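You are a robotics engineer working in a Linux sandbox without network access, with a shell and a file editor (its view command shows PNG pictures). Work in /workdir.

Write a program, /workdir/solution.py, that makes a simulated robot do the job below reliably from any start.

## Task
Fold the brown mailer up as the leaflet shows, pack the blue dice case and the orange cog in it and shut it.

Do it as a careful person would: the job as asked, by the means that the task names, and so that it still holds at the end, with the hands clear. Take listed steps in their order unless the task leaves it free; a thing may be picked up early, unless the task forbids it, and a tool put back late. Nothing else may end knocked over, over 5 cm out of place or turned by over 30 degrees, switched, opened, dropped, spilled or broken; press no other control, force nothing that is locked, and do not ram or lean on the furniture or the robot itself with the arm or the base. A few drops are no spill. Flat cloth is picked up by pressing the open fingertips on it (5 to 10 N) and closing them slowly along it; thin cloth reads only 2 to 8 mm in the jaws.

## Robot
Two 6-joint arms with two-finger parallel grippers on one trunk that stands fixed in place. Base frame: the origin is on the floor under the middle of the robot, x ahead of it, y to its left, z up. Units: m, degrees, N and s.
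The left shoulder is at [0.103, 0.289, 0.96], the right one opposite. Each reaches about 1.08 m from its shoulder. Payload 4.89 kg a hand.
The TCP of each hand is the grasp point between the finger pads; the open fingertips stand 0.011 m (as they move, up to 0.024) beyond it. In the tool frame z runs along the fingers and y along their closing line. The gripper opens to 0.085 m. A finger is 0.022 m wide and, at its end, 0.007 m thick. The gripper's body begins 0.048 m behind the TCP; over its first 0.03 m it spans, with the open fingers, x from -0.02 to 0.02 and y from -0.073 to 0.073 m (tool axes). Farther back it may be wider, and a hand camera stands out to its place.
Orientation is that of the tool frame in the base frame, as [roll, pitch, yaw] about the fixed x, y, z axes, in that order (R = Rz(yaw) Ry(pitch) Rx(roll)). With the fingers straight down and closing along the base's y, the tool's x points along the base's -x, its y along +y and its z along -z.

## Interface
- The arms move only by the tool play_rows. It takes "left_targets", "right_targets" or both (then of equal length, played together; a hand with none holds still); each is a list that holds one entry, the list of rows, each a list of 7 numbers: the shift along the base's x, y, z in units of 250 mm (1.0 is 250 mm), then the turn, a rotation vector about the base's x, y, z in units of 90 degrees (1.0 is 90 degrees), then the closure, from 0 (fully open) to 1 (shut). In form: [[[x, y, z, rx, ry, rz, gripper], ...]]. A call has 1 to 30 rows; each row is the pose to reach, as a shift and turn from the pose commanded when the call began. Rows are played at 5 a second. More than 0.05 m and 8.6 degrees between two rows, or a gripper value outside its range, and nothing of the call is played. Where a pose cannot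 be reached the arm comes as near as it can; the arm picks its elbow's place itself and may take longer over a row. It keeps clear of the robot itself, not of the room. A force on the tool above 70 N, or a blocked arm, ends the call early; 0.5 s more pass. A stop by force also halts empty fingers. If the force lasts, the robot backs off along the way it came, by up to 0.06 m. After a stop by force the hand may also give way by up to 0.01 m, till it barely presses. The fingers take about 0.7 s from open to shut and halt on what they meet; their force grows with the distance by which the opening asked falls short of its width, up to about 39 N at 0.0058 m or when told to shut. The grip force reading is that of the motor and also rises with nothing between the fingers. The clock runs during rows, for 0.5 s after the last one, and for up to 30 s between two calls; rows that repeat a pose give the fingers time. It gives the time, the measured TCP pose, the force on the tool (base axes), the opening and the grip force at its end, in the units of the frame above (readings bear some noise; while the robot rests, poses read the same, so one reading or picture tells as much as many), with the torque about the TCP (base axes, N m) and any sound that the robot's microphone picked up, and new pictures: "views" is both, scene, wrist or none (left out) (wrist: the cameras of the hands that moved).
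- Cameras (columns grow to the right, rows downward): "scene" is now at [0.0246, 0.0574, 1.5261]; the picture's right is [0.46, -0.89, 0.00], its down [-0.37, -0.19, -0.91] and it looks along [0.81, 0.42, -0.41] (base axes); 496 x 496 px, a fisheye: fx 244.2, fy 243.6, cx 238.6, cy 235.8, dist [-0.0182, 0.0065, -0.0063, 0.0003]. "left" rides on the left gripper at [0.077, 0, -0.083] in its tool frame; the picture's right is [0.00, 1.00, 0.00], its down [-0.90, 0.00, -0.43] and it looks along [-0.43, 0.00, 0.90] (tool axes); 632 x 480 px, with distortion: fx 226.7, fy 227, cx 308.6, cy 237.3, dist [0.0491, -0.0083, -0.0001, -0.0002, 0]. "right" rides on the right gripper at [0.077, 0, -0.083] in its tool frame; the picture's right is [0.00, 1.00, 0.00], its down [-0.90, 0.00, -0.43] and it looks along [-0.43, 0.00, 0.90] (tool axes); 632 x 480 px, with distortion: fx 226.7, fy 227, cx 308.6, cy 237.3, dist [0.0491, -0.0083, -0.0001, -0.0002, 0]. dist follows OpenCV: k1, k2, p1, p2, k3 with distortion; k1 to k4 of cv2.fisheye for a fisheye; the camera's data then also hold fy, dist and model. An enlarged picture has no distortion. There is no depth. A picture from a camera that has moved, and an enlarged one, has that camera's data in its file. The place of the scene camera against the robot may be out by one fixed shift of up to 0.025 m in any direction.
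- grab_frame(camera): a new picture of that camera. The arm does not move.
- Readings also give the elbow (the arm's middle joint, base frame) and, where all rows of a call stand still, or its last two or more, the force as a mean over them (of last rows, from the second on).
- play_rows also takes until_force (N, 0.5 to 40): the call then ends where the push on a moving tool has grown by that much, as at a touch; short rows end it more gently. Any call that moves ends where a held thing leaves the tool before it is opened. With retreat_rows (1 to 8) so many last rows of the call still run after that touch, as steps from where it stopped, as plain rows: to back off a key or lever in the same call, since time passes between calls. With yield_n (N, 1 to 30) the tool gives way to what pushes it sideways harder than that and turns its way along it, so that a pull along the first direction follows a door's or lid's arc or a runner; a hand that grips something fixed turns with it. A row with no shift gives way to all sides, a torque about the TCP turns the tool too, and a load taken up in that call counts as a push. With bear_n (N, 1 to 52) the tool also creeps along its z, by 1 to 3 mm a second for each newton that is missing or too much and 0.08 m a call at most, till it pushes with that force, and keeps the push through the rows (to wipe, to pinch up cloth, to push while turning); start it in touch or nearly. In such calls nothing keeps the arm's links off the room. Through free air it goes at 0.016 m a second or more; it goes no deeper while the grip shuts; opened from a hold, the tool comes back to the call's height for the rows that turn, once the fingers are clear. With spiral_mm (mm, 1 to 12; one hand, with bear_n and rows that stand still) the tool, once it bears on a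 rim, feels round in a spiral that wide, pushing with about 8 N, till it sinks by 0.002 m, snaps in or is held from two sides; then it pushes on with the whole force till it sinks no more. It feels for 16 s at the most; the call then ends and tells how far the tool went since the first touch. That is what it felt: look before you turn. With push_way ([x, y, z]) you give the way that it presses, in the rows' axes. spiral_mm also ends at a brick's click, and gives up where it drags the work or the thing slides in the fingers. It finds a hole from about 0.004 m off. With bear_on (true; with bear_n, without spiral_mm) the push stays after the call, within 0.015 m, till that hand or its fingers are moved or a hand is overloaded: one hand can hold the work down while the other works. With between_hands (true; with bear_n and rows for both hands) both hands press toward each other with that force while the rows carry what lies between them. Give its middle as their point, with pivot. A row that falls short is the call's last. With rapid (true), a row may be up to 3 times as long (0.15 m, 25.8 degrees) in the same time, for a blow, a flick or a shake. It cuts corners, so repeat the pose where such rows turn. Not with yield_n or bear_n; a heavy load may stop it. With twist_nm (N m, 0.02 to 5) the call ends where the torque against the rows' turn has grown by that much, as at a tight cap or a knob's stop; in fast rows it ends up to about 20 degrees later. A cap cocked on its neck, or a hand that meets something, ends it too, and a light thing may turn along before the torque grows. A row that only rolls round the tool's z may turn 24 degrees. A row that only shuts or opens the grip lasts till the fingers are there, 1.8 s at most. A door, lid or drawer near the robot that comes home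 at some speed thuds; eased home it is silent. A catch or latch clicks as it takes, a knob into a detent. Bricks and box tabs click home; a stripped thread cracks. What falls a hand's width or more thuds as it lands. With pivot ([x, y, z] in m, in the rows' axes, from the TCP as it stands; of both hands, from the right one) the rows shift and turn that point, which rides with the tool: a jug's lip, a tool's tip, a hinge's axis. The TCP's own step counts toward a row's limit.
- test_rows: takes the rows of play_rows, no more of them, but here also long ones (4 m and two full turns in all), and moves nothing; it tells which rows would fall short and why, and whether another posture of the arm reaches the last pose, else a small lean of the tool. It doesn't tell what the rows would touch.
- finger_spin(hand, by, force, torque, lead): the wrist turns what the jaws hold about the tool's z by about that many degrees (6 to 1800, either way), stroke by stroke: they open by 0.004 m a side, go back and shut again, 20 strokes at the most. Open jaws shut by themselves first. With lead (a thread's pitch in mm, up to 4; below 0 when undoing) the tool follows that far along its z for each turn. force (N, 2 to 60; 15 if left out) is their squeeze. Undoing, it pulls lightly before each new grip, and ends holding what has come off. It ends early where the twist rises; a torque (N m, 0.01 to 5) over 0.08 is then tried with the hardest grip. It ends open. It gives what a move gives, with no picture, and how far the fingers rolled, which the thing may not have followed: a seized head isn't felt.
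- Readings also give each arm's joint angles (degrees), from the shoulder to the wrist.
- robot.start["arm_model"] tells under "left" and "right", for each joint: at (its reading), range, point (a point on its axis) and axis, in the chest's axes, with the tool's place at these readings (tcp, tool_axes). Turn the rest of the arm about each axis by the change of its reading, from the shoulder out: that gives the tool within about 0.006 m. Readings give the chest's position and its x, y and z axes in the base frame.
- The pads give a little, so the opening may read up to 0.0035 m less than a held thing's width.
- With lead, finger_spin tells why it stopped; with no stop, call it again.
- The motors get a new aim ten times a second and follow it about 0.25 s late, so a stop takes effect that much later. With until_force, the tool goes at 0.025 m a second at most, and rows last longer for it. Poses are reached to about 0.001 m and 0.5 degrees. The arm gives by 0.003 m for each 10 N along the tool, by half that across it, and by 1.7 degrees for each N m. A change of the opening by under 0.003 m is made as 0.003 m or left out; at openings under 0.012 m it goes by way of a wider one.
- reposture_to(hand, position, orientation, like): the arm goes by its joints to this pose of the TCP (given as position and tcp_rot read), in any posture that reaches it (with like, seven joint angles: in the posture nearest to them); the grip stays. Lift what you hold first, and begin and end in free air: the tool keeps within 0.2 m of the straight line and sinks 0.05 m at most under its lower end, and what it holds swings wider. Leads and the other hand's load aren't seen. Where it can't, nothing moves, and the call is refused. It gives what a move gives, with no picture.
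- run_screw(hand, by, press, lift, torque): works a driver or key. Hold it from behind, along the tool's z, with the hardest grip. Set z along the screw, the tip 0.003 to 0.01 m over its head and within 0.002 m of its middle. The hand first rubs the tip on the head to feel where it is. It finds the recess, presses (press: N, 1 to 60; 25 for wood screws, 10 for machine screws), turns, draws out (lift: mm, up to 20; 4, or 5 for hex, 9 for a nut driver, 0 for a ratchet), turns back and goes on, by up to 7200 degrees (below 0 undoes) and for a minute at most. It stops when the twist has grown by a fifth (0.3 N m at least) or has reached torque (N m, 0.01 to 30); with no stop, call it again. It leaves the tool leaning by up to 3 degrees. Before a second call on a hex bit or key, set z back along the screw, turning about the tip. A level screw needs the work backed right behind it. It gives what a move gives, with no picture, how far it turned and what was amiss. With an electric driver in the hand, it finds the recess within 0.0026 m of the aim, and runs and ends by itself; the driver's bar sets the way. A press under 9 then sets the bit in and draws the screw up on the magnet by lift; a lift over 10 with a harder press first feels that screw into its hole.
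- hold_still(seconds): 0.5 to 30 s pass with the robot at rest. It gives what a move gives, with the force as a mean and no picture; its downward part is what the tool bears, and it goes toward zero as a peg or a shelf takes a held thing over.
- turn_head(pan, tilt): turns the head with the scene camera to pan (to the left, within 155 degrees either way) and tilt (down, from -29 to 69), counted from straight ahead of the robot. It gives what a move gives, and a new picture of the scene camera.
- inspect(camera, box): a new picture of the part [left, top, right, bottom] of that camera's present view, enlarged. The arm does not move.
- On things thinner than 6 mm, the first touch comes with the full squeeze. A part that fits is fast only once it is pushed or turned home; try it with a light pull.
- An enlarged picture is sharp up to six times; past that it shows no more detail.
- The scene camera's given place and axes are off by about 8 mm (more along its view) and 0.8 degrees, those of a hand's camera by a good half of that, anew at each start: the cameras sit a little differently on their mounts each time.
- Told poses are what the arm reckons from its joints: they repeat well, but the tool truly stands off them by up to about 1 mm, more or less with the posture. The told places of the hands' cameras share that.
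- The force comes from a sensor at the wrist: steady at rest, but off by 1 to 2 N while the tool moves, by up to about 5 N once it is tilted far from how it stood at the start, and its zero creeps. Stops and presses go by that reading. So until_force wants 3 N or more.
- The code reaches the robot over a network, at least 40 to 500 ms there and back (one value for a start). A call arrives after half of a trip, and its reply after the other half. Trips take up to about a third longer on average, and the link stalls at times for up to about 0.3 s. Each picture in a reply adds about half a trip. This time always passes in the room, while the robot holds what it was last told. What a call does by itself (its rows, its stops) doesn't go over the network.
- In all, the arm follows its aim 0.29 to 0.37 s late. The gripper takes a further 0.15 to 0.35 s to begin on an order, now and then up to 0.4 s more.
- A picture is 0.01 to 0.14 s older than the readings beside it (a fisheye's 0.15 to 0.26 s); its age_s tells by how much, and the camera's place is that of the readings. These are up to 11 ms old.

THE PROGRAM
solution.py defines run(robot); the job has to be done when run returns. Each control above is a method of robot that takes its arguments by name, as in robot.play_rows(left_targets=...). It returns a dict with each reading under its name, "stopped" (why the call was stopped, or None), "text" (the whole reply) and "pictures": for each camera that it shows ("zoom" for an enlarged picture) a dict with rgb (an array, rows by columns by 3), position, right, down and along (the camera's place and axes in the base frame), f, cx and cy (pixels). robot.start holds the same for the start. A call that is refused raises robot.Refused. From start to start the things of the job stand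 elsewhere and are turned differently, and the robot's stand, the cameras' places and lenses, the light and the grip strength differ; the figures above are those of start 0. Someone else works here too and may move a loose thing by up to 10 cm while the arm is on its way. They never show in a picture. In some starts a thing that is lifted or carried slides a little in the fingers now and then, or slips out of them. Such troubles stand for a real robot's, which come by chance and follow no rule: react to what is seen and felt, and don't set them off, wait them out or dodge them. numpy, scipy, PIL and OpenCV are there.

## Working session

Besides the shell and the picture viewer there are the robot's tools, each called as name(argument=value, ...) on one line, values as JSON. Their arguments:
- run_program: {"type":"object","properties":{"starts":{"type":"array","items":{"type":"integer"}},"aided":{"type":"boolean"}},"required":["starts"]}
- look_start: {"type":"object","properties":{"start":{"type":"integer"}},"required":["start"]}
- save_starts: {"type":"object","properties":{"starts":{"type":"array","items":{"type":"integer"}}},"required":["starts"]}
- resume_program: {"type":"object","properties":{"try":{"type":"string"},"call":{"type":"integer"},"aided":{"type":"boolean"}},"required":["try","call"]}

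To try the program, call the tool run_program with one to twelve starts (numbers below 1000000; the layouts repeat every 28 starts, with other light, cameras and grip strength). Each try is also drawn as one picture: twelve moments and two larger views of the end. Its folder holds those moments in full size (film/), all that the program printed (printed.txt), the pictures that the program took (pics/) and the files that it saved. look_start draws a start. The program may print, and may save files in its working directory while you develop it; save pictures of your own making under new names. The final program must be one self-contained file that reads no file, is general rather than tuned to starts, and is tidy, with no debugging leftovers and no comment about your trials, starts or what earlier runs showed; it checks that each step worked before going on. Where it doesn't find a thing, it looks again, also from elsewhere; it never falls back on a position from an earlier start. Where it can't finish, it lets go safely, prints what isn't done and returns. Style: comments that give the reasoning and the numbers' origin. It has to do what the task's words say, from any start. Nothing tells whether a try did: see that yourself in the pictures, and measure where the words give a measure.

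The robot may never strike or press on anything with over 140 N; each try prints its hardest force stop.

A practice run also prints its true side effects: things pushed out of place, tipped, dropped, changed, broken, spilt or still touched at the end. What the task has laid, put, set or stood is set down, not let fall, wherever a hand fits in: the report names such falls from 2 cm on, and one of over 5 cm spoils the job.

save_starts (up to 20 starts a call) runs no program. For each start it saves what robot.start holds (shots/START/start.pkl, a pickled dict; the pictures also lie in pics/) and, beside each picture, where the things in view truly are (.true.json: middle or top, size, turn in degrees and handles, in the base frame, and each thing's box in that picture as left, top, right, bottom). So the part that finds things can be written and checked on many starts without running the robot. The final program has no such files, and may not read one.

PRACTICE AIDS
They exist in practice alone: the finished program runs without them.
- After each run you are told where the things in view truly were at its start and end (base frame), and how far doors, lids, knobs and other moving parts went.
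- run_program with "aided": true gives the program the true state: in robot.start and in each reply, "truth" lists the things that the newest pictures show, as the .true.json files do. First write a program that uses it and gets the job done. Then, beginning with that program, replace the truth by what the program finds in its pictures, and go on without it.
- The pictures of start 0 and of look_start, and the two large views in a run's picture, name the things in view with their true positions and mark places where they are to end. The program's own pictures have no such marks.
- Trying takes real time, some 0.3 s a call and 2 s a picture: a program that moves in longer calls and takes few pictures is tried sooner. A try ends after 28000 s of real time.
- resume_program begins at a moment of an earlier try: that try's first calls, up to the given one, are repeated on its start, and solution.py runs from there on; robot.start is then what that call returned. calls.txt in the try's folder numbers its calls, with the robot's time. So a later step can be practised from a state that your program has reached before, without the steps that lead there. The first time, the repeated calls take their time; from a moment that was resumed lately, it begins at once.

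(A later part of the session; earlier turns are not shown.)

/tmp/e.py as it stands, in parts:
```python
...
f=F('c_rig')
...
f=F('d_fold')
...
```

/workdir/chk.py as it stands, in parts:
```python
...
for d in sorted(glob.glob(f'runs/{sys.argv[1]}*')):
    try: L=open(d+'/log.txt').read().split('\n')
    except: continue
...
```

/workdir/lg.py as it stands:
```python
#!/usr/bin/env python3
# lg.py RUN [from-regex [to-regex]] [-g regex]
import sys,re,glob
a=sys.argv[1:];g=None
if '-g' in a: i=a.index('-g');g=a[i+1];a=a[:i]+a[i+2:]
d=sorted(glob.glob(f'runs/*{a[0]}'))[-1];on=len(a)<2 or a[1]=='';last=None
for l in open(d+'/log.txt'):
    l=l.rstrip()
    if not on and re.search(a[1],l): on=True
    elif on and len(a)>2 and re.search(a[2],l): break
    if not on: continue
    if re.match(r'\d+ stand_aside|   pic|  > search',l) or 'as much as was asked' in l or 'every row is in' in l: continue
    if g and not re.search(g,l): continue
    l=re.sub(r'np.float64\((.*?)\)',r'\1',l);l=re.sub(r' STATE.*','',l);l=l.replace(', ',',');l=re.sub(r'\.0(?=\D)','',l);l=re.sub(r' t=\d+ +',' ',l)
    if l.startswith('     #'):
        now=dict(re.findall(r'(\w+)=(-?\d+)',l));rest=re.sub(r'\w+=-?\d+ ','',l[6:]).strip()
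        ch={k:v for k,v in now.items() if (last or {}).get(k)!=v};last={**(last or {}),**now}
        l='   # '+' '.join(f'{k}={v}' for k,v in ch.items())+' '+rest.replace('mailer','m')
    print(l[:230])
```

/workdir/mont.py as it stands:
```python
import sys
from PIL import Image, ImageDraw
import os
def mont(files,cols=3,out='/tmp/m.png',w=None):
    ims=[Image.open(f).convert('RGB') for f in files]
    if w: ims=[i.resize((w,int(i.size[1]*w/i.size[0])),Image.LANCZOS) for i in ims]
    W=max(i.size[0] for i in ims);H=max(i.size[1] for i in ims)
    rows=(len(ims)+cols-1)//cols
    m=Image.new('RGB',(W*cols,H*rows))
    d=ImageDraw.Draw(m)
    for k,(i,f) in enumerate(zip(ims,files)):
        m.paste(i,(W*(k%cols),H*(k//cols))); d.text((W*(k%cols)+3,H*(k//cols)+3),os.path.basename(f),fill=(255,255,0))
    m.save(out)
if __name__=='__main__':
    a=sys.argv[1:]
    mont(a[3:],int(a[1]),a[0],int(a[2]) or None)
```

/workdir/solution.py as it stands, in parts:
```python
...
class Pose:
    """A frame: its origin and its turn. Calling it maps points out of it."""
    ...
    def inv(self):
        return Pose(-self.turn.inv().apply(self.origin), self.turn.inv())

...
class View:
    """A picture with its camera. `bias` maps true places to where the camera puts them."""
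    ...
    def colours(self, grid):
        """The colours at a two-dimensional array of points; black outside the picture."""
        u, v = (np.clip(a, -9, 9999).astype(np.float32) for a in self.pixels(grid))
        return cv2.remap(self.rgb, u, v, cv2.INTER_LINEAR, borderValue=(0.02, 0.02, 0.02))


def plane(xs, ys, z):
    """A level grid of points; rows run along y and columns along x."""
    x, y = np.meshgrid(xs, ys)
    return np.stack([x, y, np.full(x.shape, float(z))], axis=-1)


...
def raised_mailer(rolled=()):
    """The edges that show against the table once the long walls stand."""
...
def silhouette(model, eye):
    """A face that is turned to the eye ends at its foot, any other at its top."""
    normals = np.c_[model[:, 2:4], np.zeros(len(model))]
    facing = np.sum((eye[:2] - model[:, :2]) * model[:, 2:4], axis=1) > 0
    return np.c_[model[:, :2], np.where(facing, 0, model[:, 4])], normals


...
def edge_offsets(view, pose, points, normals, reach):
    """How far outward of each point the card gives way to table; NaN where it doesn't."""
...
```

run_program(starts=[8,40,41,42,43,45,46,47,48,49], aided=true)

```text
start 8: the program ran to its end; ended at 669 s after 404 calls; force stops 0; side effects: none; picture: runs/040_start8/film.png
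truly, at the start (base frame, m): brown mailer middle [0.636, -0.125, 0.741], turned -43.0 degrees; blue dice case middle [0.671, -0.386, 0.749], turned 44.0 degrees; brown mailer inside top [0.638, -0.123, 0.743], turned -43.0 degrees; orange cog middle [0.555, 0.118, 0.748], turned 120.0 degrees; brown mailer right front ear middle [0.661, -0.265, 0.741], turned to -0.0 degrees (shut 90.0, open 0.0); brown mailer right inner wall middle [0.777, -0.258, 0.741], turned to 0.0 degrees (shut 90.0, open 0.0); brown mailer left back ear middle [0.61, 0.014, 0.741], turned to 0.0 degrees (shut 90.0, open 0.0); brown mailer left inner wall middle [0.494, 0.007, 0.741], turned to 0.0 degrees (shut 90.0, open 0.0); brown mailer right wall top middle [0.752, -0.235, 0.741], turned to 0.0 degrees (shut 90.0, open 0.0); brown mailer left wall top middle [0.519, -0.016, 0.741], turned to 0.0 degrees (shut 90.0, open 0.0); brown mailer left outer wall middle [0.544, -0.04, 0.741], turned to -0.0 degrees (shut 90.0, open 0.0); brown mailer right outer wall middle [0.727, -0.211, 0.741], turned to -0.0 degrees (shut 90.0, open 0.0); brown mailer left lid wing middle [0.675, 0.07, 0.741], turned to 0.0 degrees (shut 90.0, open 0.0); brown mailer front wall middle [0.577, -0.188, 0.741], turned to 0.0 degrees (shut 90.0, open 0.0); brown mailer left front ear middle [0.495, -0.109, 0.741], turned to -0.0 degrees (shut 90.0, open 0.0); brown mailer back wall middle [0.694, -0.063, 0.741], turned to -0.0 degrees (shut 90.0, open 0.0)
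truly, at the end (base frame, m): brown mailer middle [0.477, 0.006, 0.741], turned -90.0 degrees; blue dice case middle [0.48, -0.042, 0.752], turned 0.0 degrees; brown mailer inside top [0.481, 0.006, 0.743], turned -90.0 degrees; orange cog middle [0.473, 0.022, 0.751], turned 118.0 degrees; brown mailer left wall top middle [0.477, 0.096, 0.805], turned to 89.4 degrees (shut 90.0, open 0.0); brown mailer right wall top middle [0.478, -0.085, 0.805], turned to 87.8 degrees (shut 90.0, open 0.0)
truly, parts that move: brown mailer right front ear turns from 90 (shut) to 0 (open) degrees: -0 at the start, -75.7 to 160.6 on the way, 89.5 at the end; brown mailer right inner wall turns from 90 (shut) to 0 (open) degrees: 0 at the start, 0 to 99.3 on the way, 91.6 at the end; brown mailer left back ear turns from 90 (shut) to 0 (open) degrees: 0 at the start, -77.6 to 163.3 on the way, 89.5 at the end; brown mailer left inner wall turns from 90 (shut) to 0 (open) degrees: 0 at the start, 0 to 99.9 on the way, 90 at the end; brown mailer right wall top turns from 90 (shut) to 0 (open) degrees: 0 at the start, 0 to 99.4 on the way, 87.8 at the end; brown mailer left wall top turns from 90 (shut) to 0 (open) degrees: 0 at the start, -0.5 to 98.5 on the way, 89.4 at the end; brown mailer left outer wall turns from 90 (shut) to 0 (open) degrees: -0 at the start, -0 to 90.4 on the way, 89.6 at the end; brown mailer right outer wall turns from 90 (shut) to 0 (open) degrees: -0 at the start, -0 to 90.4 on the way, 89.6 at the end
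The mailer is folded, packed and shut.

start 40: the program ran to its end; ended at 687 s after 403 calls; force stops 0; side effects: none; picture: runs/040_start40/film.png
truly, at the start (base frame, m): brown mailer middle [0.733, -0.114, 0.741], turned -133.0 degrees; blue dice case middle [0.623, -0.385, 0.749], turned -133.0 degrees; brown mailer inside top [0.736, -0.117, 0.743], turned -133.0 degrees; orange cog middle [0.674, 0.167, 0.748], turned 77.0 degrees; brown mailer right inner wall middle [0.6, -0.256, 0.741], turned to 0.0 degrees (shut 90.0, open 0.0); brown mailer right wall top middle [0.623, -0.231, 0.741], turned to 0.0 degrees (shut 90.0, open 0.0); brown mailer right back ear middle [0.716, -0.255, 0.741], turned to 0.0 degrees (shut 90.0, open 0.0); brown mailer right outer wall middle [0.647, -0.205, 0.741], turned to -0.0 degrees (shut 90.0, open 0.0); brown mailer right lid wing middle [0.784, -0.307, 0.741], turned to 0.0 degrees (shut 90.0, open 0.0); brown mailer left front ear middle [0.749, 0.026, 0.741], turned to -0.0 degrees (shut 90.0, open 0.0); brown mailer right front ear middle [0.594, -0.139, 0.741], turned to -0.0 degrees (shut 90.0, open 0.0); brown mailer back wall middle [0.795, -0.173, 0.741], turned to -0.0 degrees (shut 90.0, open 0.0); brown mailer left inner wall middle [0.866, 0.027, 0.741], turned to 0.0 degrees (shut 90.0, open 0.0); brown mailer left wall top middle [0.842, 0.002, 0.741], turned to 0.0 degrees (shut 90.0, open 0.0); brown mailer front wall middle [0.671, -0.056, 0.741], turned to 0.0 degrees (shut 90.0, open 0.0); brown mailer left outer wall middle [0.818, -0.023, 0.741], turned to -0.0 degrees (shut 90.0, open 0.0)
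truly, at the end (base frame, m): brown mailer middle [0.578, 0.004, 0.741], turned -89.0 degrees; blue dice case middle [0.581, -0.045, 0.752], turned -180.0 degrees; brown mailer inside top [0.582, 0.004, 0.743], turned -89.0 degrees; orange cog middle [0.576, 0.021, 0.751], turned 79.0 degrees
truly, parts that move: brown mailer right inner wall turns from 90 (shut) to 0 (open) degrees: 0 at the start, 0 to 99.6 on the way, 92.6 at the end; brown mailer right wall top turns from 90 (shut) to 0 (open) degrees: 0 at the start, 0 to 99.3 on the way, 86.8 at the end; brown mailer right back ear turns from 90 (shut) to 0 (open) degrees: 0 at the start, -77.8 to 164.5 on the way, 89.5 at the end; brown mailer right outer wall turns from 90 (shut) to 0 (open) degrees: -0 at the start, -0 to 90.4 on the way, 89.6 at the end; brown mailer right lid wing turns from 90 (shut) to 0 (open) degrees: 0 at the start, 0 to 160 on the way, 91.3 at the end; brown mailer left front ear turns from 90 (shut) to 0 (open) degrees: -0 at the start, -75.3 to 161.7 on the way, 89.5 at the end; brown mailer right front ear turns from 90 (shut) to 0 (open) degrees: -0 at the start, -75.3 to 161.6 on the way, 89.5 at the end; brown mailer back wall turns from 90 (shut) to 0 (open) degrees: -0 at the start, -0.3 to 162.3 on the way, 91 at the end
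The mailer is folded, packed and shut.

start 41: the program ran to its end; ended at 679 s after 386 calls; force stops 0; side effects: none; picture: runs/040_start41/film.png
truly, at the start (base frame, m): brown mailer middle [0.612, 0.064, 0.741], turned -101.0 degrees; blue dice case middle [0.642, -0.387, 0.749], turned -19.0 degrees; brown mailer inside top [0.616, 0.063, 0.743], turned -101.0 degrees; orange cog middle [0.619, 0.348, 0.748], turned -83.0 degrees; brown mailer right inner wall middle [0.575, -0.126, 0.741], turned to 0.0 degrees (shut 90.0, open 0.0); brown mailer right wall top middle [0.582, -0.093, 0.741], turned to 0.0 degrees (shut 90.0, open 0.0); brown mailer right outer wall middle [0.588, -0.059, 0.741], turned to -0.0 degrees (shut 90.0, open 0.0); brown mailer right back ear middle [0.673, -0.064, 0.741], turned to 0.0 degrees (shut 90.0, open 0.0); brown mailer right front ear middle [0.508, -0.031, 0.741], turned to -0.0 degrees (shut 90.0, open 0.0); brown mailer left front ear middle [0.552, 0.192, 0.741], turned to -0.0 degrees (shut 90.0, open 0.0); brown mailer left inner wall middle [0.65, 0.255, 0.741], turned to 0.0 degrees (shut 90.0, open 0.0); brown mailer right lid wing middle [0.759, -0.072, 0.741], turned to 0.0 degrees (shut 90.0, open 0.0); brown mailer left wall top middle [0.643, 0.221, 0.741], turned to 0.0 degrees (shut 90.0, open 0.0); brown mailer left outer wall middle [0.636, 0.187, 0.741], turned to -0.0 degrees (shut 90.0, open 0.0); brown mailer back wall middle [0.696, 0.048, 0.741], turned to -0.0 degrees (shut 90.0, open 0.0); brown mailer front wall middle [0.529, 0.08, 0.741], turned to 0.0 degrees (shut 90.0, open 0.0)
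truly, at the end (base frame, m): brown mailer middle [0.528, 0.003, 0.741], turned -90.0 degrees; blue dice case middle [0.531, -0.045, 0.752], turned 0.0 degrees; brown mailer inside top [0.532, 0.003, 0.743], turned -90.0 degrees; orange cog middle [0.525, 0.02, 0.751], turned -83.0 degrees; brown mailer right wall top middle [0.528, -0.087, 0.805], turned to 87.0 degrees (shut 90.0, open 0.0); brown mailer left wall top middle [0.527, 0.094, 0.805], turned to 87.1 degrees (shut 90.0, open 0.0)
truly, parts that move: brown mailer right inner wall turns from 90 (shut) to 0 (open) degrees: 0 at the start, 0 to 99.6 on the way, 92.3 at the end; brown mailer right wall top turns from 90 (shut) to 0 (open) degrees: 0 at the start, 0 to 98.2 on the way, 87 at the end; brown mailer right outer wall turns from 90 (shut) to 0 (open) degrees: -0 at the start, -0 to 90.4 on the way, 89.6 at the end; brown mailer right back ear turns from 90 (shut) to 0 (open) degrees: 0 at the start, -77.7 to 166.5 on the way, 89.5 at the end; brown mailer right front ear turns from 90 (shut) to 0 (open) degrees: -0 at the start, -72.1 to 162.3 on the way, 89.5 at the end; brown mailer left front ear turns from 90 (shut) to 0 (open) degrees: -0 at the start, -72.1 to 163.5 on the way, 89.5 at the end; brown mailer left inner wall turns from 90 (shut) to 0 (open) degrees: 0 at the start, 0 to 99.4 on the way, 92.3 at the end; brown mailer right lid wing turns from 90 (shut) to 0 (open) degrees: 0 at the start, 0 to 162.1 on the way, 93.8 at the end
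The mailer is folded, packed and shut.

start 42: the program ran to its end; ended at 764 s after 389 calls; force stops 0; side effects: none; picture: runs/040_start42/film.png
truly, at the start (base frame, m): brown mailer middle [0.694, -0.166, 0.741], turned -32.0 degrees; blue dice case middle [0.501, -0.362, 0.749], turned 127.0 degrees; brown mailer inside top [0.696, -0.163, 0.743], turned -32.0 degrees; orange cog middle [0.665, 0.146, 0.748], turned -104.0 degrees; brown mailer left lid wing middle [0.696, 0.033, 0.741], turned to 0.0 degrees (shut 90.0, open 0.0); brown mailer left back ear middle [0.643, -0.035, 0.741], turned to 0.0 degrees (shut 90.0, open 0.0); brown mailer left inner wall middle [0.53, -0.063, 0.741], turned to 0.0 degrees (shut 90.0, open 0.0); brown mailer left wall top middle [0.559, -0.081, 0.741], turned to 0.0 degrees (shut 90.0, open 0.0); brown mailer right front ear middle [0.746, -0.298, 0.741], turned to -0.0 degrees (shut 90.0, open 0.0); brown mailer left outer wall middle [0.588, -0.1, 0.741], turned to -0.0 degrees (shut 90.0, open 0.0); brown mailer front wall middle [0.649, -0.238, 0.741], turned to 0.0 degrees (shut 90.0, open 0.0); brown mailer lid middle [0.785, -0.023, 0.741], turned to -0.0 degrees (shut 90.0, open 0.0); brown mailer back wall middle [0.74, -0.094, 0.741], turned to -0.0 degrees (shut 90.0, open 0.0); brown mailer right outer wall middle [0.8, -0.233, 0.741], turned to -0.0 degrees (shut 90.0, open 0.0); brown mailer left front ear middle [0.553, -0.177, 0.741], turned to -0.0 degrees (shut 90.0, open 0.0); brown mailer right wall top middle [0.83, -0.252, 0.741], turned to 0.0 degrees (shut 90.0, open 0.0)
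truly, at the end (base frame, m): brown mailer middle [0.528, 0.005, 0.741], turned -90.0 degrees; blue dice case middle [0.531, -0.043, 0.752], turned 180.0 degrees; brown mailer inside top [0.532, 0.005, 0.743], turned -90.0 degrees; orange cog middle [0.526, 0.022, 0.751], turned -104.0 degrees; brown mailer left wall top middle [0.528, 0.095, 0.805], turned to 87.1 degrees (shut 90.0, open 0.0); brown mailer right wall top middle [0.528, -0.085, 0.805], turned to 87.2 degrees (shut 90.0, open 0.0)
truly, parts that move: brown mailer left lid wing turns from 90 (shut) to 0 (open) degrees: 0 at the start, 0 to 160.4 on the way, 91.8 at the end; brown mailer left back ear turns from 90 (shut) to 0 (open) degrees: 0 at the start, -76.6 to 164.9 on the way, 89.5 at the end; brown mailer left inner wall turns from 90 (shut) to 0 (open) degrees: 0 at the start, 0 to 101.3 on the way, 92.2 at the end; brown mailer left wall top turns from 90 (shut) to 0 (open) degrees: 0 at the start, -0.5 to 94.6 on the way, 87.1 at the end; brown mailer right front ear turns from 90 (shut) to 0 (open) degrees: -0 at the start, -75.5 to 161.3 on the way, 89.5 at the end; brown mailer left outer wall turns from 90 (shut) to 0 (open) degrees: -0 at the start, -0 to 90.4 on the way, 89.6 at the end; brown mailer front wall turns from 90 (shut) to 0 (open) degrees: 0 at the start, -2.9 to 161.9 on the way, 89.3 at the end; brown mailer lid turns from 90 (shut) to 0 (open) degrees: -0 at the start, -2.2 to 91.5 on the way, 91.5 at the end
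The mailer is folded, packed and shut.

start 43: the program ran to its end; ended at 805 s after 383 calls; force stops 0; side effects: none; picture: runs/040_start43/film.png
truly, at the start (base frame, m): brown mailer middle [0.733, 0.022, 0.741], turned 104.0 degrees; blue dice case middle [0.634, -0.454, 0.749], turned 67.0 degrees; brown mailer inside top [0.729, 0.021, 0.743], turned 104.0 degrees; orange cog middle [0.785, 0.329, 0.748], turned -77.0 degrees; brown mailer right lid wing middle [0.542, 0.081, 0.741], turned to 0.0 degrees (shut 90.0, open 0.0); brown mailer right back ear middle [0.623, 0.111, 0.741], turned to 0.0 degrees (shut 90.0, open 0.0); brown mailer right inner wall middle [0.684, 0.21, 0.741], turned to 0.0 degrees (shut 90.0, open 0.0); brown mailer right wall top middle [0.693, 0.176, 0.741], turned to 0.0 degrees (shut 90.0, open 0.0); brown mailer right outer wall middle [0.702, 0.143, 0.741], turned to -0.0 degrees (shut 90.0, open 0.0); brown mailer left lid wing middle [0.594, -0.122, 0.741], turned to 0.0 degrees (shut 90.0, open 0.0); brown mailer lid middle [0.568, -0.02, 0.741], turned to -0.0 degrees (shut 90.0, open 0.0); brown mailer left back ear middle [0.679, -0.109, 0.741], turned to 0.0 degrees (shut 90.0, open 0.0); brown mailer back wall middle [0.65, 0.0, 0.741], turned to -0.0 degrees (shut 90.0, open 0.0); brown mailer tuck flap middle [0.491, -0.04, 0.741], turned to -0.0 degrees (shut 90.0, open 0.0); brown mailer left inner wall middle [0.781, -0.166, 0.741], turned to 0.0 degrees (shut 90.0, open 0.0); brown mailer left wall top middle [0.772, -0.133, 0.741], turned to 0.0 degrees (shut 90.0, open 0.0)
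truly, at the end (base frame, m): brown mailer middle [0.527, 0.006, 0.741], turned -90.0 degrees; blue dice case middle [0.531, -0.041, 0.752], turned 0.0 degrees; brown mailer inside top [0.531, 0.006, 0.743], turned -90.0 degrees; orange cog middle [0.525, 0.023, 0.751], turned -77.0 degrees; brown mailer left wall top middle [0.527, 0.096, 0.805], turned to 87.5 degrees (shut 90.0, open 0.0)
truly, parts that move: brown mailer right lid wing turns from 90 (shut) to 0 (open) degrees: 0 at the start, 0 to 160.1 on the way, 92.5 at the end; brown mailer right back ear turns from 90 (shut) to 0 (open) degrees: 0 at the start, -75.6 to 166.6 on the way, 89.5 at the end; brown mailer right inner wall turns from 90 (shut) to 0 (open) degrees: 0 at the start, 0 to 98.9 on the way, 91.5 at the end; brown mailer right wall top turns from 90 (shut) to 0 (open) degrees: 0 at the start, 0 to 98.6 on the way, 87.8 at the end; brown mailer right outer wall turns from 90 (shut) to 0 (open) degrees: -0 at the start, -0 to 90.4 on the way, 89.6 at the end; brown mailer left lid wing turns from 90 (shut) to 0 (open) degrees: 0 at the start, 0 to 160.8 on the way, 91.3 at the end; brown mailer lid turns from 90 (shut) to 0 (open) degrees: -0 at the start, -2.2 to 91.5 on the way, 91.5 at the end; brown mailer left back ear turns from 90 (shut) to 0 (open) degrees: 0 at the start, -75.6 to 164 on the way, 89.5 at the end
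The mailer is folded, packed and shut.

start 45: the program ran to its end; ended at 499 s after 261 calls; force stops 0; side effects: none; picture: runs/040_start45/film.png
truly, at the start (base frame, m): brown mailer middle [0.681, -0.03, 0.741], turned -148.0 degrees; blue dice case middle [0.635, -0.345, 0.749], turned -22.0 degrees; brown mailer inside top [0.683, -0.034, 0.743], turned -148.0 degrees; orange cog middle [0.621, 0.175, 0.748], turned 117.0 degrees; brown mailer right lid wing middle [0.681, -0.23, 0.741], turned to 0.0 degrees (shut 90.0, open 0.0); brown mailer right back ear middle [0.628, -0.162, 0.741], turned to 0.0 degrees (shut 90.0, open 0.0); brown mailer right inner wall middle [0.516, -0.132, 0.741], turned to 0.0 degrees (shut 90.0, open 0.0); brown mailer right wall top middle [0.545, -0.114, 0.741], turned to -0.0 degrees (shut 90.0, open 0.0); brown mailer right outer wall middle [0.575, -0.096, 0.741], turned to -0.0 degrees (shut 90.0, open 0.0); brown mailer lid middle [0.77, -0.174, 0.741], turned to -0.0 degrees (shut 90.0, open 0.0); brown mailer tuck flap middle [0.812, -0.243, 0.741], turned to -0.0 degrees (shut 90.0, open 0.0); brown mailer back wall middle [0.726, -0.103, 0.741], turned to -0.0 degrees (shut 90.0, open 0.0); brown mailer front wall middle [0.636, 0.042, 0.741], turned to 0.0 degrees (shut 90.0, open 0.0); brown mailer right front ear middle [0.54, -0.018, 0.741], turned to -0.0 degrees (shut 90.0, open 0.0); brown mailer left front ear middle [0.734, 0.101, 0.741], turned to -0.0 degrees (shut 90.0, open 0.0); brown mailer left lid wing middle [0.86, -0.119, 0.741], turned to 0.0 degrees (shut 90.0, open 0.0)
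truly, at the end (base frame, m): brown mailer middle [0.628, -0.001, 0.741], turned -91.0 degrees; blue dice case middle [0.738, -0.446, 0.749], turned 0.0 degrees; brown mailer inside top [0.632, -0.001, 0.743], turned -91.0 degrees; orange cog middle [0.742, 0.446, 0.748], turned 117.0 degrees; brown mailer right inner wall middle [0.626, -0.195, 0.742], turned to -0.0 degrees (shut 90.0, open 0.0)
truly, parts that move: brown mailer right lid wing turns from 90 (shut) to 0 (open) degrees: 0 at the start, 0 to 0 on the way, 0 at the end; brown mailer right back ear turns from 90 (shut) to 0 (open) degrees: 0 at the start, -76.9 to 161.6 on the way, 92.5 at the end; brown mailer right inner wall turns from 90 (shut) to 0 (open) degrees: 0 at the start, 0 to 0 on the way, -0 at the end; brown mailer right wall top turns from 90 (shut) to 0 (open) degrees: -0 at the start, -0 to 0.1 on the way, 0.1 at the end; brown mailer right outer wall turns from 90 (shut) to 0 (open) degrees: -0 at the start, -0 to 0.1 on the way, 0 at the end; brown mailer lid turns from 90 (shut) to 0 (open) degrees: -0 at the start, -2.2 to 11.1 on the way, 0.6 at the end; brown mailer tuck flap turns from 90 (shut) to 0 (open) degrees: -0 at the start, -0 to 2.7 on the way, 1 at the end; brown mailer back wall turns from 90 (shut) to 0 (open) degrees: -0 at the start, -0.3 to 162.1 on the way, 88.2 at the end
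Stopped, because the mailer is not to be seen. Not done: folding the mailer, packing it, shutting it.

start 46: the program ran to its end; ended at 786 s after 385 calls; force stops 0; side effects: none; picture: runs/040_start46/film.png
truly, at the start (base frame, m): brown mailer middle [0.784, -0.032, 0.741], turned 114.0 degrees; blue dice case middle [0.629, -0.488, 0.749], turned -61.0 degrees; brown mailer inside top [0.78, -0.034, 0.743], turned 114.0 degrees; orange cog middle [0.609, 0.264, 0.748], turned -95.0 degrees; brown mailer right inner wall middle [0.704, 0.145, 0.741], turned to 0.0 degrees (shut 90.0, open 0.0); brown mailer right wall top middle [0.718, 0.114, 0.741], turned to 0.0 degrees (shut 90.0, open 0.0); brown mailer right outer wall middle [0.732, 0.082, 0.741], turned to -0.0 degrees (shut 90.0, open 0.0); brown mailer right back ear middle [0.66, 0.037, 0.741], turned to 0.0 degrees (shut 90.0, open 0.0); brown mailer tuck flap middle [0.556, -0.135, 0.741], turned to -0.0 degrees (shut 90.0, open 0.0); brown mailer left lid wing middle [0.672, -0.198, 0.741], turned to 0.0 degrees (shut 90.0, open 0.0); brown mailer right front ear middle [0.814, 0.106, 0.741], turned to -0.0 degrees (shut 90.0, open 0.0); brown mailer right lid wing middle [0.586, -0.006, 0.741], turned to 0.0 degrees (shut 90.0, open 0.0); brown mailer lid middle [0.629, -0.102, 0.741], turned to -0.0 degrees (shut 90.0, open 0.0); brown mailer left back ear middle [0.754, -0.17, 0.741], turned to 0.0 degrees (shut 90.0, open 0.0); brown mailer back wall middle [0.706, -0.067, 0.741], turned to -0.0 degrees (shut 90.0, open 0.0); brown mailer front wall middle [0.861, 0.003, 0.741], turned to 0.0 degrees (shut 90.0, open 0.0)
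truly, at the end (base frame, m): brown mailer middle [0.528, 0.006, 0.741], turned -90.0 degrees; blue dice case middle [0.53, -0.044, 0.752], turned 0.0 degrees; brown mailer inside top [0.532, 0.006, 0.743], turned -90.0 degrees; orange cog middle [0.526, 0.023, 0.751], turned -96.0 degrees; brown mailer left wall top middle [0.528, 0.096, 0.805], turned to 89.7 degrees (shut 90.0, open 0.0)
truly, parts that move: brown mailer right inner wall turns from 90 (shut) to 0 (open) degrees: 0 at the start, 0 to 99.7 on the way, 90.9 at the end; brown mailer right wall top turns from 90 (shut) to 0 (open) degrees: 0 at the start, 0 to 98.3 on the way, 88.4 at the end; brown mailer right outer wall turns from 90 (shut) to 0 (open) degrees: -0 at the start, -0 to 90.4 on the way, 89.6 at the end; brown mailer right back ear turns from 90 (shut) to 0 (open) degrees: 0 at the start, -77.1 to 164.3 on the way, 89.5 at the end; brown mailer tuck flap turns from 90 (shut) to 0 (open) degrees: -0 at the start, -0 to 110.8 on the way, 88.1 at the end; brown mailer left lid wing turns from 90 (shut) to 0 (open) degrees: 0 at the start, 0 to 161.4 on the way, 92.8 at the end; brown mailer right front ear turns from 90 (shut) to 0 (open) degrees: -0 at the start, -74.5 to 163.5 on the way, 89.5 at the end; brown mailer right lid wing turns from 90 (shut) to 0 (open) degrees: 0 at the start, 0 to 158.3 on the way, 91.3 at the end
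The mailer is folded, packed and shut.

start 47: the program ran to its end; ended at 799 s after 393 calls; force stops 0; side effects: none; picture: runs/040_start47/film.png
truly, at the start (base frame, m): brown mailer middle [0.69, 0.09, 0.741], turned -155.0 degrees; blue dice case middle [0.774, -0.273, 0.749], turned 165.0 degrees; brown mailer inside top [0.692, 0.086, 0.743], turned -155.0 degrees; orange cog middle [0.89, 0.283, 0.748], turned -123.0 degrees; brown mailer tuck flap middle [0.796, -0.136, 0.741], turned to -0.0 degrees (shut 90.0, open 0.0); brown mailer right lid wing middle [0.667, -0.108, 0.741], turned to 0.0 degrees (shut 90.0, open 0.0); brown mailer front wall middle [0.654, 0.167, 0.741], turned to 0.0 degrees (shut 90.0, open 0.0); brown mailer right front ear middle [0.551, 0.118, 0.741], turned to -0.0 degrees (shut 90.0, open 0.0); brown mailer lid middle [0.762, -0.064, 0.741], turned to -0.0 degrees (shut 90.0, open 0.0); brown mailer left front ear middle [0.757, 0.214, 0.741], turned to -0.0 degrees (shut 90.0, open 0.0); brown mailer right back ear middle [0.623, -0.035, 0.741], turned to 0.0 degrees (shut 90.0, open 0.0); brown mailer right outer wall middle [0.577, 0.037, 0.741], turned to -0.0 degrees (shut 90.0, open 0.0); brown mailer left outer wall middle [0.803, 0.143, 0.741], turned to -0.0 degrees (shut 90.0, open 0.0); brown mailer right wall top middle [0.545, 0.022, 0.741], turned to -0.0 degrees (shut 90.0, open 0.0); brown mailer left wall top middle [0.835, 0.158, 0.741], turned to 0.0 degrees (shut 90.0, open 0.0); brown mailer back wall middle [0.726, 0.012, 0.741], turned to -0.0 degrees (shut 90.0, open 0.0)
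truly, at the end (base frame, m): brown mailer middle [0.628, 0.006, 0.741], turned -89.0 degrees; blue dice case middle [0.631, -0.041, 0.752], turned -179.0 degrees; brown mailer inside top [0.632, 0.006, 0.743], turned -89.0 degrees; orange cog middle [0.625, 0.022, 0.751], turned -121.0 degrees
truly, parts that move: brown mailer tuck flap turns from 90 (shut) to 0 (open) degrees: -0 at the start, -0 to 112.3 on the way, 88.1 at the end; brown mailer right lid wing turns from 90 (shut) to 0 (open) degrees: 0 at the start, 0 to 160.9 on the way, 93 at the end; brown mailer front wall turns from 90 (shut) to 0 (open) degrees: 0 at the start, -3 to 161.5 on the way, 89.3 at the end; brown mailer right front ear turns from 90 (shut) to 0 (open) degrees: -0 at the start, -74.4 to 159.2 on the way, 89.5 at the end; brown mailer lid turns from 90 (shut) to 0 (open) degrees: -0 at the start, -2.3 to 91.5 on the way, 91.5 at the end; brown mailer left front ear turns from 90 (shut) to 0 (open) degrees: -0 at the start, -74.4 to 162.2 on the way, 89.5 at the end; brown mailer right back ear turns from 90 (shut) to 0 (open) degrees: 0 at the start, -77 to 167.2 on the way, 89.5 at the end; brown mailer right outer wall turns from 90 (shut) to 0 (open) degrees: -0 at the start, -0 to 90.4 on the way, 89.6 at the end
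The mailer is folded, packed and shut.

start 48: the program ran to its end; ended at 822 s after 385 calls; force stops 0; side effects: none; picture: runs/040_start48/film.png
truly, at the start (base frame, m): brown mailer middle [0.622, 0.1, 0.741], turned -101.0 degrees; blue dice case middle [0.71, -0.179, 0.749], turned 31.0 degrees; brown mailer inside top [0.626, 0.1, 0.743], turned -101.0 degrees; orange cog middle [0.828, 0.328, 0.748], turned -107.0 degrees; brown mailer right inner wall middle [0.587, -0.09, 0.741], turned to 0.0 degrees (shut 90.0, open 0.0); brown mailer right wall top middle [0.593, -0.057, 0.741], turned to 0.0 degrees (shut 90.0, open 0.0); brown mailer right back ear middle [0.684, -0.027, 0.741], turned to 0.0 degrees (shut 90.0, open 0.0); brown mailer right outer wall middle [0.599, -0.022, 0.741], turned to -0.0 degrees (shut 90.0, open 0.0); brown mailer left inner wall middle [0.658, 0.291, 0.741], turned to 0.0 degrees (shut 90.0, open 0.0); brown mailer right lid wing middle [0.77, -0.034, 0.741], turned to 0.0 degrees (shut 90.0, open 0.0); brown mailer left wall top middle [0.652, 0.258, 0.741], turned to 0.0 degrees (shut 90.0, open 0.0); brown mailer right front ear middle [0.519, 0.004, 0.741], turned to -0.0 degrees (shut 90.0, open 0.0); brown mailer left outer wall middle [0.645, 0.223, 0.741], turned to -0.0 degrees (shut 90.0, open 0.0); brown mailer left front ear middle [0.561, 0.228, 0.741], turned to -0.0 degrees (shut 90.0, open 0.0); brown mailer left back ear middle [0.726, 0.197, 0.741], turned to 0.0 degrees (shut 90.0, open 0.0); brown mailer back wall middle [0.707, 0.085, 0.741], turned to -0.0 degrees (shut 90.0, open 0.0)
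truly, at the end (base frame, m): brown mailer middle [0.629, 0.005, 0.741], turned -89.0 degrees; blue dice case middle [0.633, -0.044, 0.752], turned 1.0 degrees; brown mailer inside top [0.633, 0.005, 0.743], turned -89.0 degrees; orange cog middle [0.625, 0.021, 0.751], turned -105.0 degrees
truly, parts that move: brown mailer right inner wall turns from 90 (shut) to 0 (open) degrees: 0 at the start, 0 to 99.7 on the way, 92.2 at the end; brown mailer right wall top turns from 90 (shut) to 0 (open) degrees: 0 at the start, 0 to 99.3 on the way, 87.2 at the end; brown mailer right back ear turns from 90 (shut) to 0 (open) degrees: 0 at the start, -76.4 to 164 on the way, 89.5 at the end; brown mailer right outer wall turns from 90 (shut) to 0 (open) degrees: -0 at the start, -0 to 90.4 on the way, 89.6 at the end; brown mailer left inner wall turns from 90 (shut) to 0 (open) degrees: 0 at the start, 0 to 109.7 on the way, 86.7 at the end; brown mailer right lid wing turns from 90 (shut) to 0 (open) degrees: 0 at the start, 0 to 159 on the way, 92.1 at the end; brown mailer left wall top turns from 90 (shut) to 0 (open) degrees: 0 at the start, -0.5 to 98.9 on the way, 92.7 at the end; brown mailer right front ear turns from 90 (shut) to 0 (open) degrees: -0 at the start, -74.2 to 162.2 on the way, 89.5 at the end
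The mailer is folded, packed and shut.

start 49: the program ran to its end; ended at 664 s after 372 calls; force stops 0; side effects: none; picture: runs/040_start49/film.png
truly, at the start (base frame, m): brown mailer middle [0.658, -0.077, 0.741], turned -101.0 degrees; blue dice case middle [0.777, -0.414, 0.749], turned 114.0 degrees; brown mailer inside top [0.662, -0.078, 0.743], turned -101.0 degrees; orange cog middle [0.825, 0.088, 0.748], turned -126.0 degrees; brown mailer left inner wall middle [0.693, 0.113, 0.741], turned to 0.0 degrees (shut 90.0, open 0.0); brown mailer left wall top middle [0.687, 0.08, 0.741], turned to 0.0 degrees (shut 90.0, open 0.0); brown mailer left outer wall middle [0.681, 0.045, 0.741], turned to -0.0 degrees (shut 90.0, open 0.0); brown mailer left front ear middle [0.596, 0.05, 0.741], turned to -0.0 degrees (shut 90.0, open 0.0); brown mailer left back ear middle [0.761, 0.019, 0.741], turned to 0.0 degrees (shut 90.0, open 0.0); brown mailer right inner wall middle [0.622, -0.268, 0.741], turned to 0.0 degrees (shut 90.0, open 0.0); brown mailer front wall middle [0.574, -0.062, 0.741], turned to 0.0 degrees (shut 90.0, open 0.0); brown mailer right wall top middle [0.628, -0.235, 0.741], turned to 0.0 degrees (shut 90.0, open 0.0); brown mailer left lid wing middle [0.844, -0.005, 0.741], turned to 0.0 degrees (shut 90.0, open 0.0); brown mailer back wall middle [0.742, -0.093, 0.741], turned to -0.0 degrees (shut 90.0, open 0.0); brown mailer right outer wall middle [0.635, -0.2, 0.741], turned to -0.0 degrees (shut 90.0, open 0.0); brown mailer right front ear middle [0.554, -0.174, 0.741], turned to -0.0 degrees (shut 90.0, open 0.0)
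truly, at the end (base frame, m): brown mailer middle [0.577, 0.006, 0.741], turned -89.0 degrees; blue dice case middle [0.58, -0.042, 0.752], turned 180.0 degrees; brown mailer inside top [0.581, 0.006, 0.743], turned -89.0 degrees; orange cog middle [0.573, 0.024, 0.751], turned -125.0 degrees
truly, parts that move: brown mailer left inner wall turns from 90 (shut) to 0 (open) degrees: 0 at the start, 0 to 99.8 on the way, 89.2 at the end; brown mailer left wall top turns from 90 (shut) to 0 (open) degrees: 0 at the start, -0.5 to 99.1 on the way, 90.1 at the end; brown mailer left outer wall turns from 90 (shut) to 0 (open) degrees: -0 at the start, -0 to 90.4 on the way, 89.6 at the end; brown mailer left front ear turns from 90 (shut) to 0 (open) degrees: -0 at the start, -74.8 to 162.5 on the way, 89.5 at the end; brown mailer left back ear turns from 90 (shut) to 0 (open) degrees: 0 at the start, -77.7 to 162.1 on the way, 89.5 at the end; brown mailer right inner wall turns from 90 (shut) to 0 (open) degrees: 0 at the start, 0 to 100.7 on the way, 91.5 at the end; brown mailer front wall turns from 90 (shut) to 0 (open) degrees: 0 at the start, -2.9 to 161.7 on the way, 89.3 at the end; brown mailer right wall top turns from 90 (shut) to 0 (open) degrees: 0 at the start, 0 to 99.4 on the way, 87.9 at the end
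The mailer is folded, packed and shut.
```

```bash
cd /workdir; mkdir -p old/src_040; cp src/* old/src_040/; ./chk.py 040; ./lg.py 040_start45 '== fold_side' | cut -c1-200
```

```text
040_start40 maxF (39, 'set_long_walls') things 21 cal 2 | 66 square_up moved -15,14/-10
040_start41 maxF (37, 'set_long_walls') things 21 cal 2 | 
040_start42 maxF (39, 'set_long_walls') things 21 cal 2 | 67 square_up moved 9,2/4
040_start43 maxF (38, 'set_long_walls') things 17 cal 2 | 66 square_up moved -9,-0/-4
040_start45 maxF (39, 'set_long_walls') things 10 cal 2 | 66 square_up moved -11,1/-6; 253 fold_side nofit; 255 fold_side nofit
040_start46 maxF (36, 'set_long_walls') things 17 cal 2 | 
040_start47 maxF (39, 'set_long_walls') things 22 cal 2 | 66 square_up moved 7,7/-2
040_start48 maxF (39, 'set_long_walls') things 21 cal 2 | 
040_start49 maxF (39, 'set_long_walls') things 17 cal 2 | 
040_start8 maxF (39, 'set_long_walls') things 21 cal 2 | 66 square_up moved 17,-8/9
== fold_side ('left',) after call 222
  > fit_mailer ([626.1,-0.1,739.4],-89.9)
  > locate moved ([-0.1,0.1,0],-0)
   # BW=85 FW=90 LBE=92 LFE=92 RBE=92 RFE=92 m[-1,1,3]/-0 case[446,111,10]/90 cog[-446,117,9]/-153
224 get_under_strip:1240 | l [-247.9,-36.6,8.9] F[1.8,-0.5,-0.5] w0.0
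   #  m[-1,1,3]/-0
226 get_under_strip:1241 | r [37.5,-41.8,51.2] F[-1.6,-1.1,-0.4] w2.7
   # FW=92 m[-0,5,24]/-0/t23
228 get_under_strip:1244 | l [-210.9,-35.5,8.4] F[0.8,-0.5,-0.3] w0.0
   #  m[-0,5,24]/-0/t23
230 get_under_strip:1245 | r [37.6,-52.9,9.2] F[1.8,1.6,5.4] w3.2 | l [-209.2,-35.9,13.5] F[1,-0.8,-1] w0.0
   # FW=90 LFE=91 LIW=6 LOW=11 LWT=6 m[1,2,2]/-1
232 get_under_strip:1248 | r [37.6,-52.9,9.2] F[1.7,-1.5,21.6] w3.2
   #  m[1,2,3]/-0
  > get_under_strip True
234 roll_strip:1275 | l [-85.6,-9.9,116.7] F[-0.8,-0.7,0.7] w0.0
   # LIW=8 LOW=90 LWT=10 m[-0,2,3]/-0
236 roll_strip:1277 | l [-77.8,-10.1,25.9] F[1.4,-0.2,2.2] w35.5
   # BW=86 LBE=90 LIW=47 LWT=99 m[-0,2,2]/-0
   ! ['heard: click,click']
238 roll_strip:1281 | l [-90.8,-9.6,11.6] F[2.8,-0.1,5.5] w12.0
   # BW=88 LFE=90 LIW=100 LWT=80 m[-0,2,2]/-0
240 roll_strip:1284 | l [-88.9,-9.6,80.2] F[0.6,-0.1,0.7] w30.5
   # LIW=99 m[-0,2,3]/-0
242 roll_strip:1285 | l [-89.8,-9.8,70.6] F[0.9,-0.9,0.8] w0.0
   #  m[-0,2,3]/-0
244 roll_strip:1286 | l [-88.6,-10.4,65.8] F[0.5,-2.9,16.8] w0.0
   # LIW=94 LWT=85 m[-0,2,2]/-0
246 roll_strip:1287 | l [-229.8,-40,150.2] F[1,-0.3,0.1] w0.0
   # LWT=86 m[-0,2,3]/-0
  > roll_strip True
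  > fit_mailer ([627.3,-1.1,739.4],-90.9)
  > locate moved ([1,1.2,0],-1)
   #  m[-1,1,3]/1 case[443,117,10]/91 cog[-449,108,9]/-152
249 pinch_front_wall:1134 | l [-38,-53.9,9.3] F[1,-0.1,0.4] w14.0
250 pinch_front_wall:1136 | l [-37.9,-54.2,9.9] F[1.2,-1.2,0.2] w2.7
251 hold:1147 | l [-37.9,-54.2,9.9] F[-0.5,-5.7,22.6] w2.7
   #  m[-1,1,3]/1
253 release:1156 | r [230.7,-51.8,149.8] F[-0.2,0.3,-0.7] w30.0
== fold_side ('right',) after call 253
  > fit_mailer None
  > fit_mailer None
257 let_go:806 | l [-38.1,-52.4,3.7] F[1,0.6,10] w15.5
258 let_go:807 | l [-38.3,-54,59.8] F[0.7,-0.7,0.2] w14.7
259 let_go:806 | r [461,-169.7,291.7] F[-0.4,-0.1,-0.1] w42.0
260 let_go:807 | r [461.7,-169.6,351.7] F[0.2,0,-0.6] w42.0
```

```bash
cd /workdir; ./lg.py 040_start40 '== square_up' '== start_long' | cut -c1-170 | head -24; ls runs/040_start45/pics | tail -8;  ls runs/040_start45/pics/*.png | tail -2 | xargs python3 mont.py /tmp/m.png 2 560
```

```text
== square_up () after call 53
55 hover:917 | l [-158.2,-79.7,59.8] F[0.3,0.3,0.5] w0 | r [158.1,79.3,60.1] F[0.4,0.1,1] w0.0
  > fit_mailer ([732.8,-115.3,740],-133.4)
  > locate moved ([-0,-0.1,0],-0)
   #  m[-1,-1,1]/0 case[271,195,9]/-47 cog[-377,-413,8]/-149
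57 slide_blank:889 | l [-158.2,-79.9,9.2] F[-0.1,0.2,0.6] w0 | r [158.2,79.5,9.7] F[0.1,-0,0.2] w0.0
58 slide_blank:892 touch | l [-158.7,-79.2,0.9] F[0.6,-0.3,1.3] w0.0
59 slide_blank:892 touch | r [157.8,79.9,0.2] F[-0.4,-0.1,1.6] w0.0
60 slide_blank:903 | l [-158.7,-79.2,1] F[0.7,-0.3,0.3] w0 | r [157.8,79.9,0.2] F[-0.2,0.1,1] w0.0
61 slide_blank:903 | l [-147.9,-79.4,0.8] F[-0.4,0.2,-0.2] w0 | r [147.7,79.4,0.4] F[0.3,-0.3,0.8] w0.0
62 slide_blank:903 | l [-145.9,-67.2,0.8] F[-2,-1.2,0.2] w0 | r [145.9,66.5,0.3] F[1.6,1.1,0.7] w0.0
63 slide_blank:905 | l [-65.8,-311,3.3] F[-2.6,1.6,5.5] w0 | r [56.2,-13.6,0.5] F[0.4,0.1,0.4] w0.0
64 slide_blank:911 | l [-150.1,-72,2.7] F[1.6,1.2,2.7] w0 | r [150.3,71.6,2] F[0,-0.2,0.6] w0.0
65 slide_blank:912 | l [-153.7,-74.9,59.6] F[0.3,0.1,-0.3] w0 | r [153.5,74.4,59.4] F[-0.3,-0.4,-0.2] w0.0
  > fit_mailer ([632.2,14.1,740.5],-100.3)
  > locate moved ([-14.8,14.1,0],-10)
   #  m[-1,-1,1]/0 case[443,137,8]/-80 cog[-433,-18,7]/178
69 hover:917 | l [-158.1,-79.3,60.2] F[0.3,0.6,0.4] w0 | r [158.7,79.6,60] F[-0.2,-0.4,0.3] w0.0
  > fit_mailer ([631.9,14.1,740.5],-100.3)
  > locate moved ([-0,-0.3,0],-0)
   #  m[-1,-1,1]/0 case[443,138,8]/-80 cog[-433,-18,7]/178
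71 slide_blank:889 | l [-159.1,-79.3,9] F[0.4,0.3,0.4] w0 | r [158.9,79.3,9.7] F[0.1,-0.4,1.1] w0.0
72 slide_blank:892 touch | l [-159,-79,0] F[-0.3,0.3,1.4] w0.0
73 slide_blank:892 touch | r [158.6,79.4,-0.3] F[1.1,-0.8,1.5] w0.0
290_zoom.json
290_zoom.png
294_zoom.json
294_zoom.png
297_zoom.json
297_zoom.png
299_zoom.json
299_zoom.png
```

View /tmp/m.png

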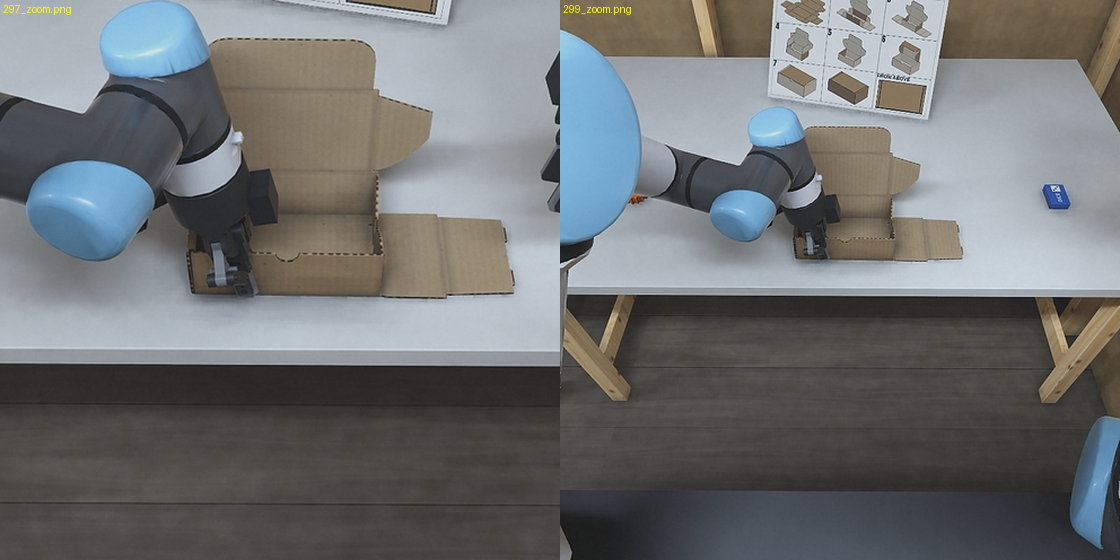

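```bash
cd /workdir; cat > /tmp/t2.py <<'E'
import sys,json,glob,re,numpy as np
sys.path.insert(0,'/workdir')
import os;os.chdir('/tmp')
import solution as S
from solution import *
from PIL import Image
def load(f):
    c=json.load(open(f[:-4]+'.json'));c['rgb']=np.array(Image.open(f).convert('RGB'));return c
d='/workdir/runs/040_start45'
st=[l for l in open(d+'/log.txt') if l.startswith('== fold_side')][-1];T=json.loads(st.split('STATE')[1]);P=[Pose(v[:3],Rotation.from_rotvec(v[3:])) for v in T]
V=View(load(d+'/pics/297_zoom.png'),P[2]);model=raised_mailer({'left'})
pose=P[0]
pts,nor=silhouette(model,pose.inv()(V.eye))
for reach in(14,4):
    off=edge_offsets(V,pose,pts,nor,reach)
    k=np.abs(nor[:,0])>0.7
    print(reach,[(int(p[0]),int(p[1]),float(o)) for p,o in zip(pts[k],off[k]) if p[0]>0])
    print('left',off[k&(pts[:,0]<0)])
for y in(-45,-28,0,28,45):
    c=V.colours(pose(plane(np.arange(216,238,1.5),[y],3)))[0]
    print(y,' '.join(f"{int(100*v[0])}/{int(100*np.log(v[0]/v[2]))}" for v in c))
E
python3 /tmp/t2.py
```

```text
14 [(223, -44, 0.0), (227, -32, -2.5), (227, -28, -2.0), (227, -24, -2.0), (223, -14, 0.0), (223, -10, 0.0), (223, -6, 0.0), (223, -2, 0.0), (223, 2, 0.0), (223, 6, 0.0), (223, 10, 0.0), (223, 14, 0.0), (227, 24, -2.5), (227, 28, -2.0), (227, 32, -2.0), (223, 42, 0.0)]
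left [nan nan nan nan nan nan nan nan nan nan nan nan nan nan nan nan nan nan
 nan nan nan nan nan nan nan]
4 [(223, -44, 0.0), (227, -32, -2.5), (227, -28, -2.0), (227, -24, -2.0), (223, -14, 0.0), (223, -10, 0.0), (223, -6, 0.0), (223, -2, 0.0), (223, 2, 0.0), (223, 6, 0.0), (223, 10, 0.0), (223, 14, 0.0), (227, 24, -2.5), (227, 28, -2.0), (227, 32, -2.0), (223, 42, 0.0)]
left [nan nan nan nan nan nan nan nan nan nan nan nan nan nan nan nan nan nan
 nan nan nan nan nan nan nan]
-45 87/32 87/32 87/30 87/30 85/26 86/13 93/2 95/0 100/0 102/0 104/0 104/0 106/0 106/0 106/0
-28 86/35 86/34 85/33 86/33 86/31 93/25 53/23 86/7 100/1 99/0 101/0 105/0 106/0 106/0 106/0
0 86/33 86/33 86/32 85/31 82/26 92/12 99/2 99/0 102/0 104/0 106/0 106/0 108/0 109/0 108/0
28 76/35 77/33 76/33 75/33 74/32 74/28 47/26 75/9 88/3 86/1 89/1 92/1 93/1 94/1 93/2
45 73/31 74/29 75/28 75/27 73/24 85/12 95/3 93/0 95/1 94/0 94/1 95/1 94/1 94/1 94/2
```

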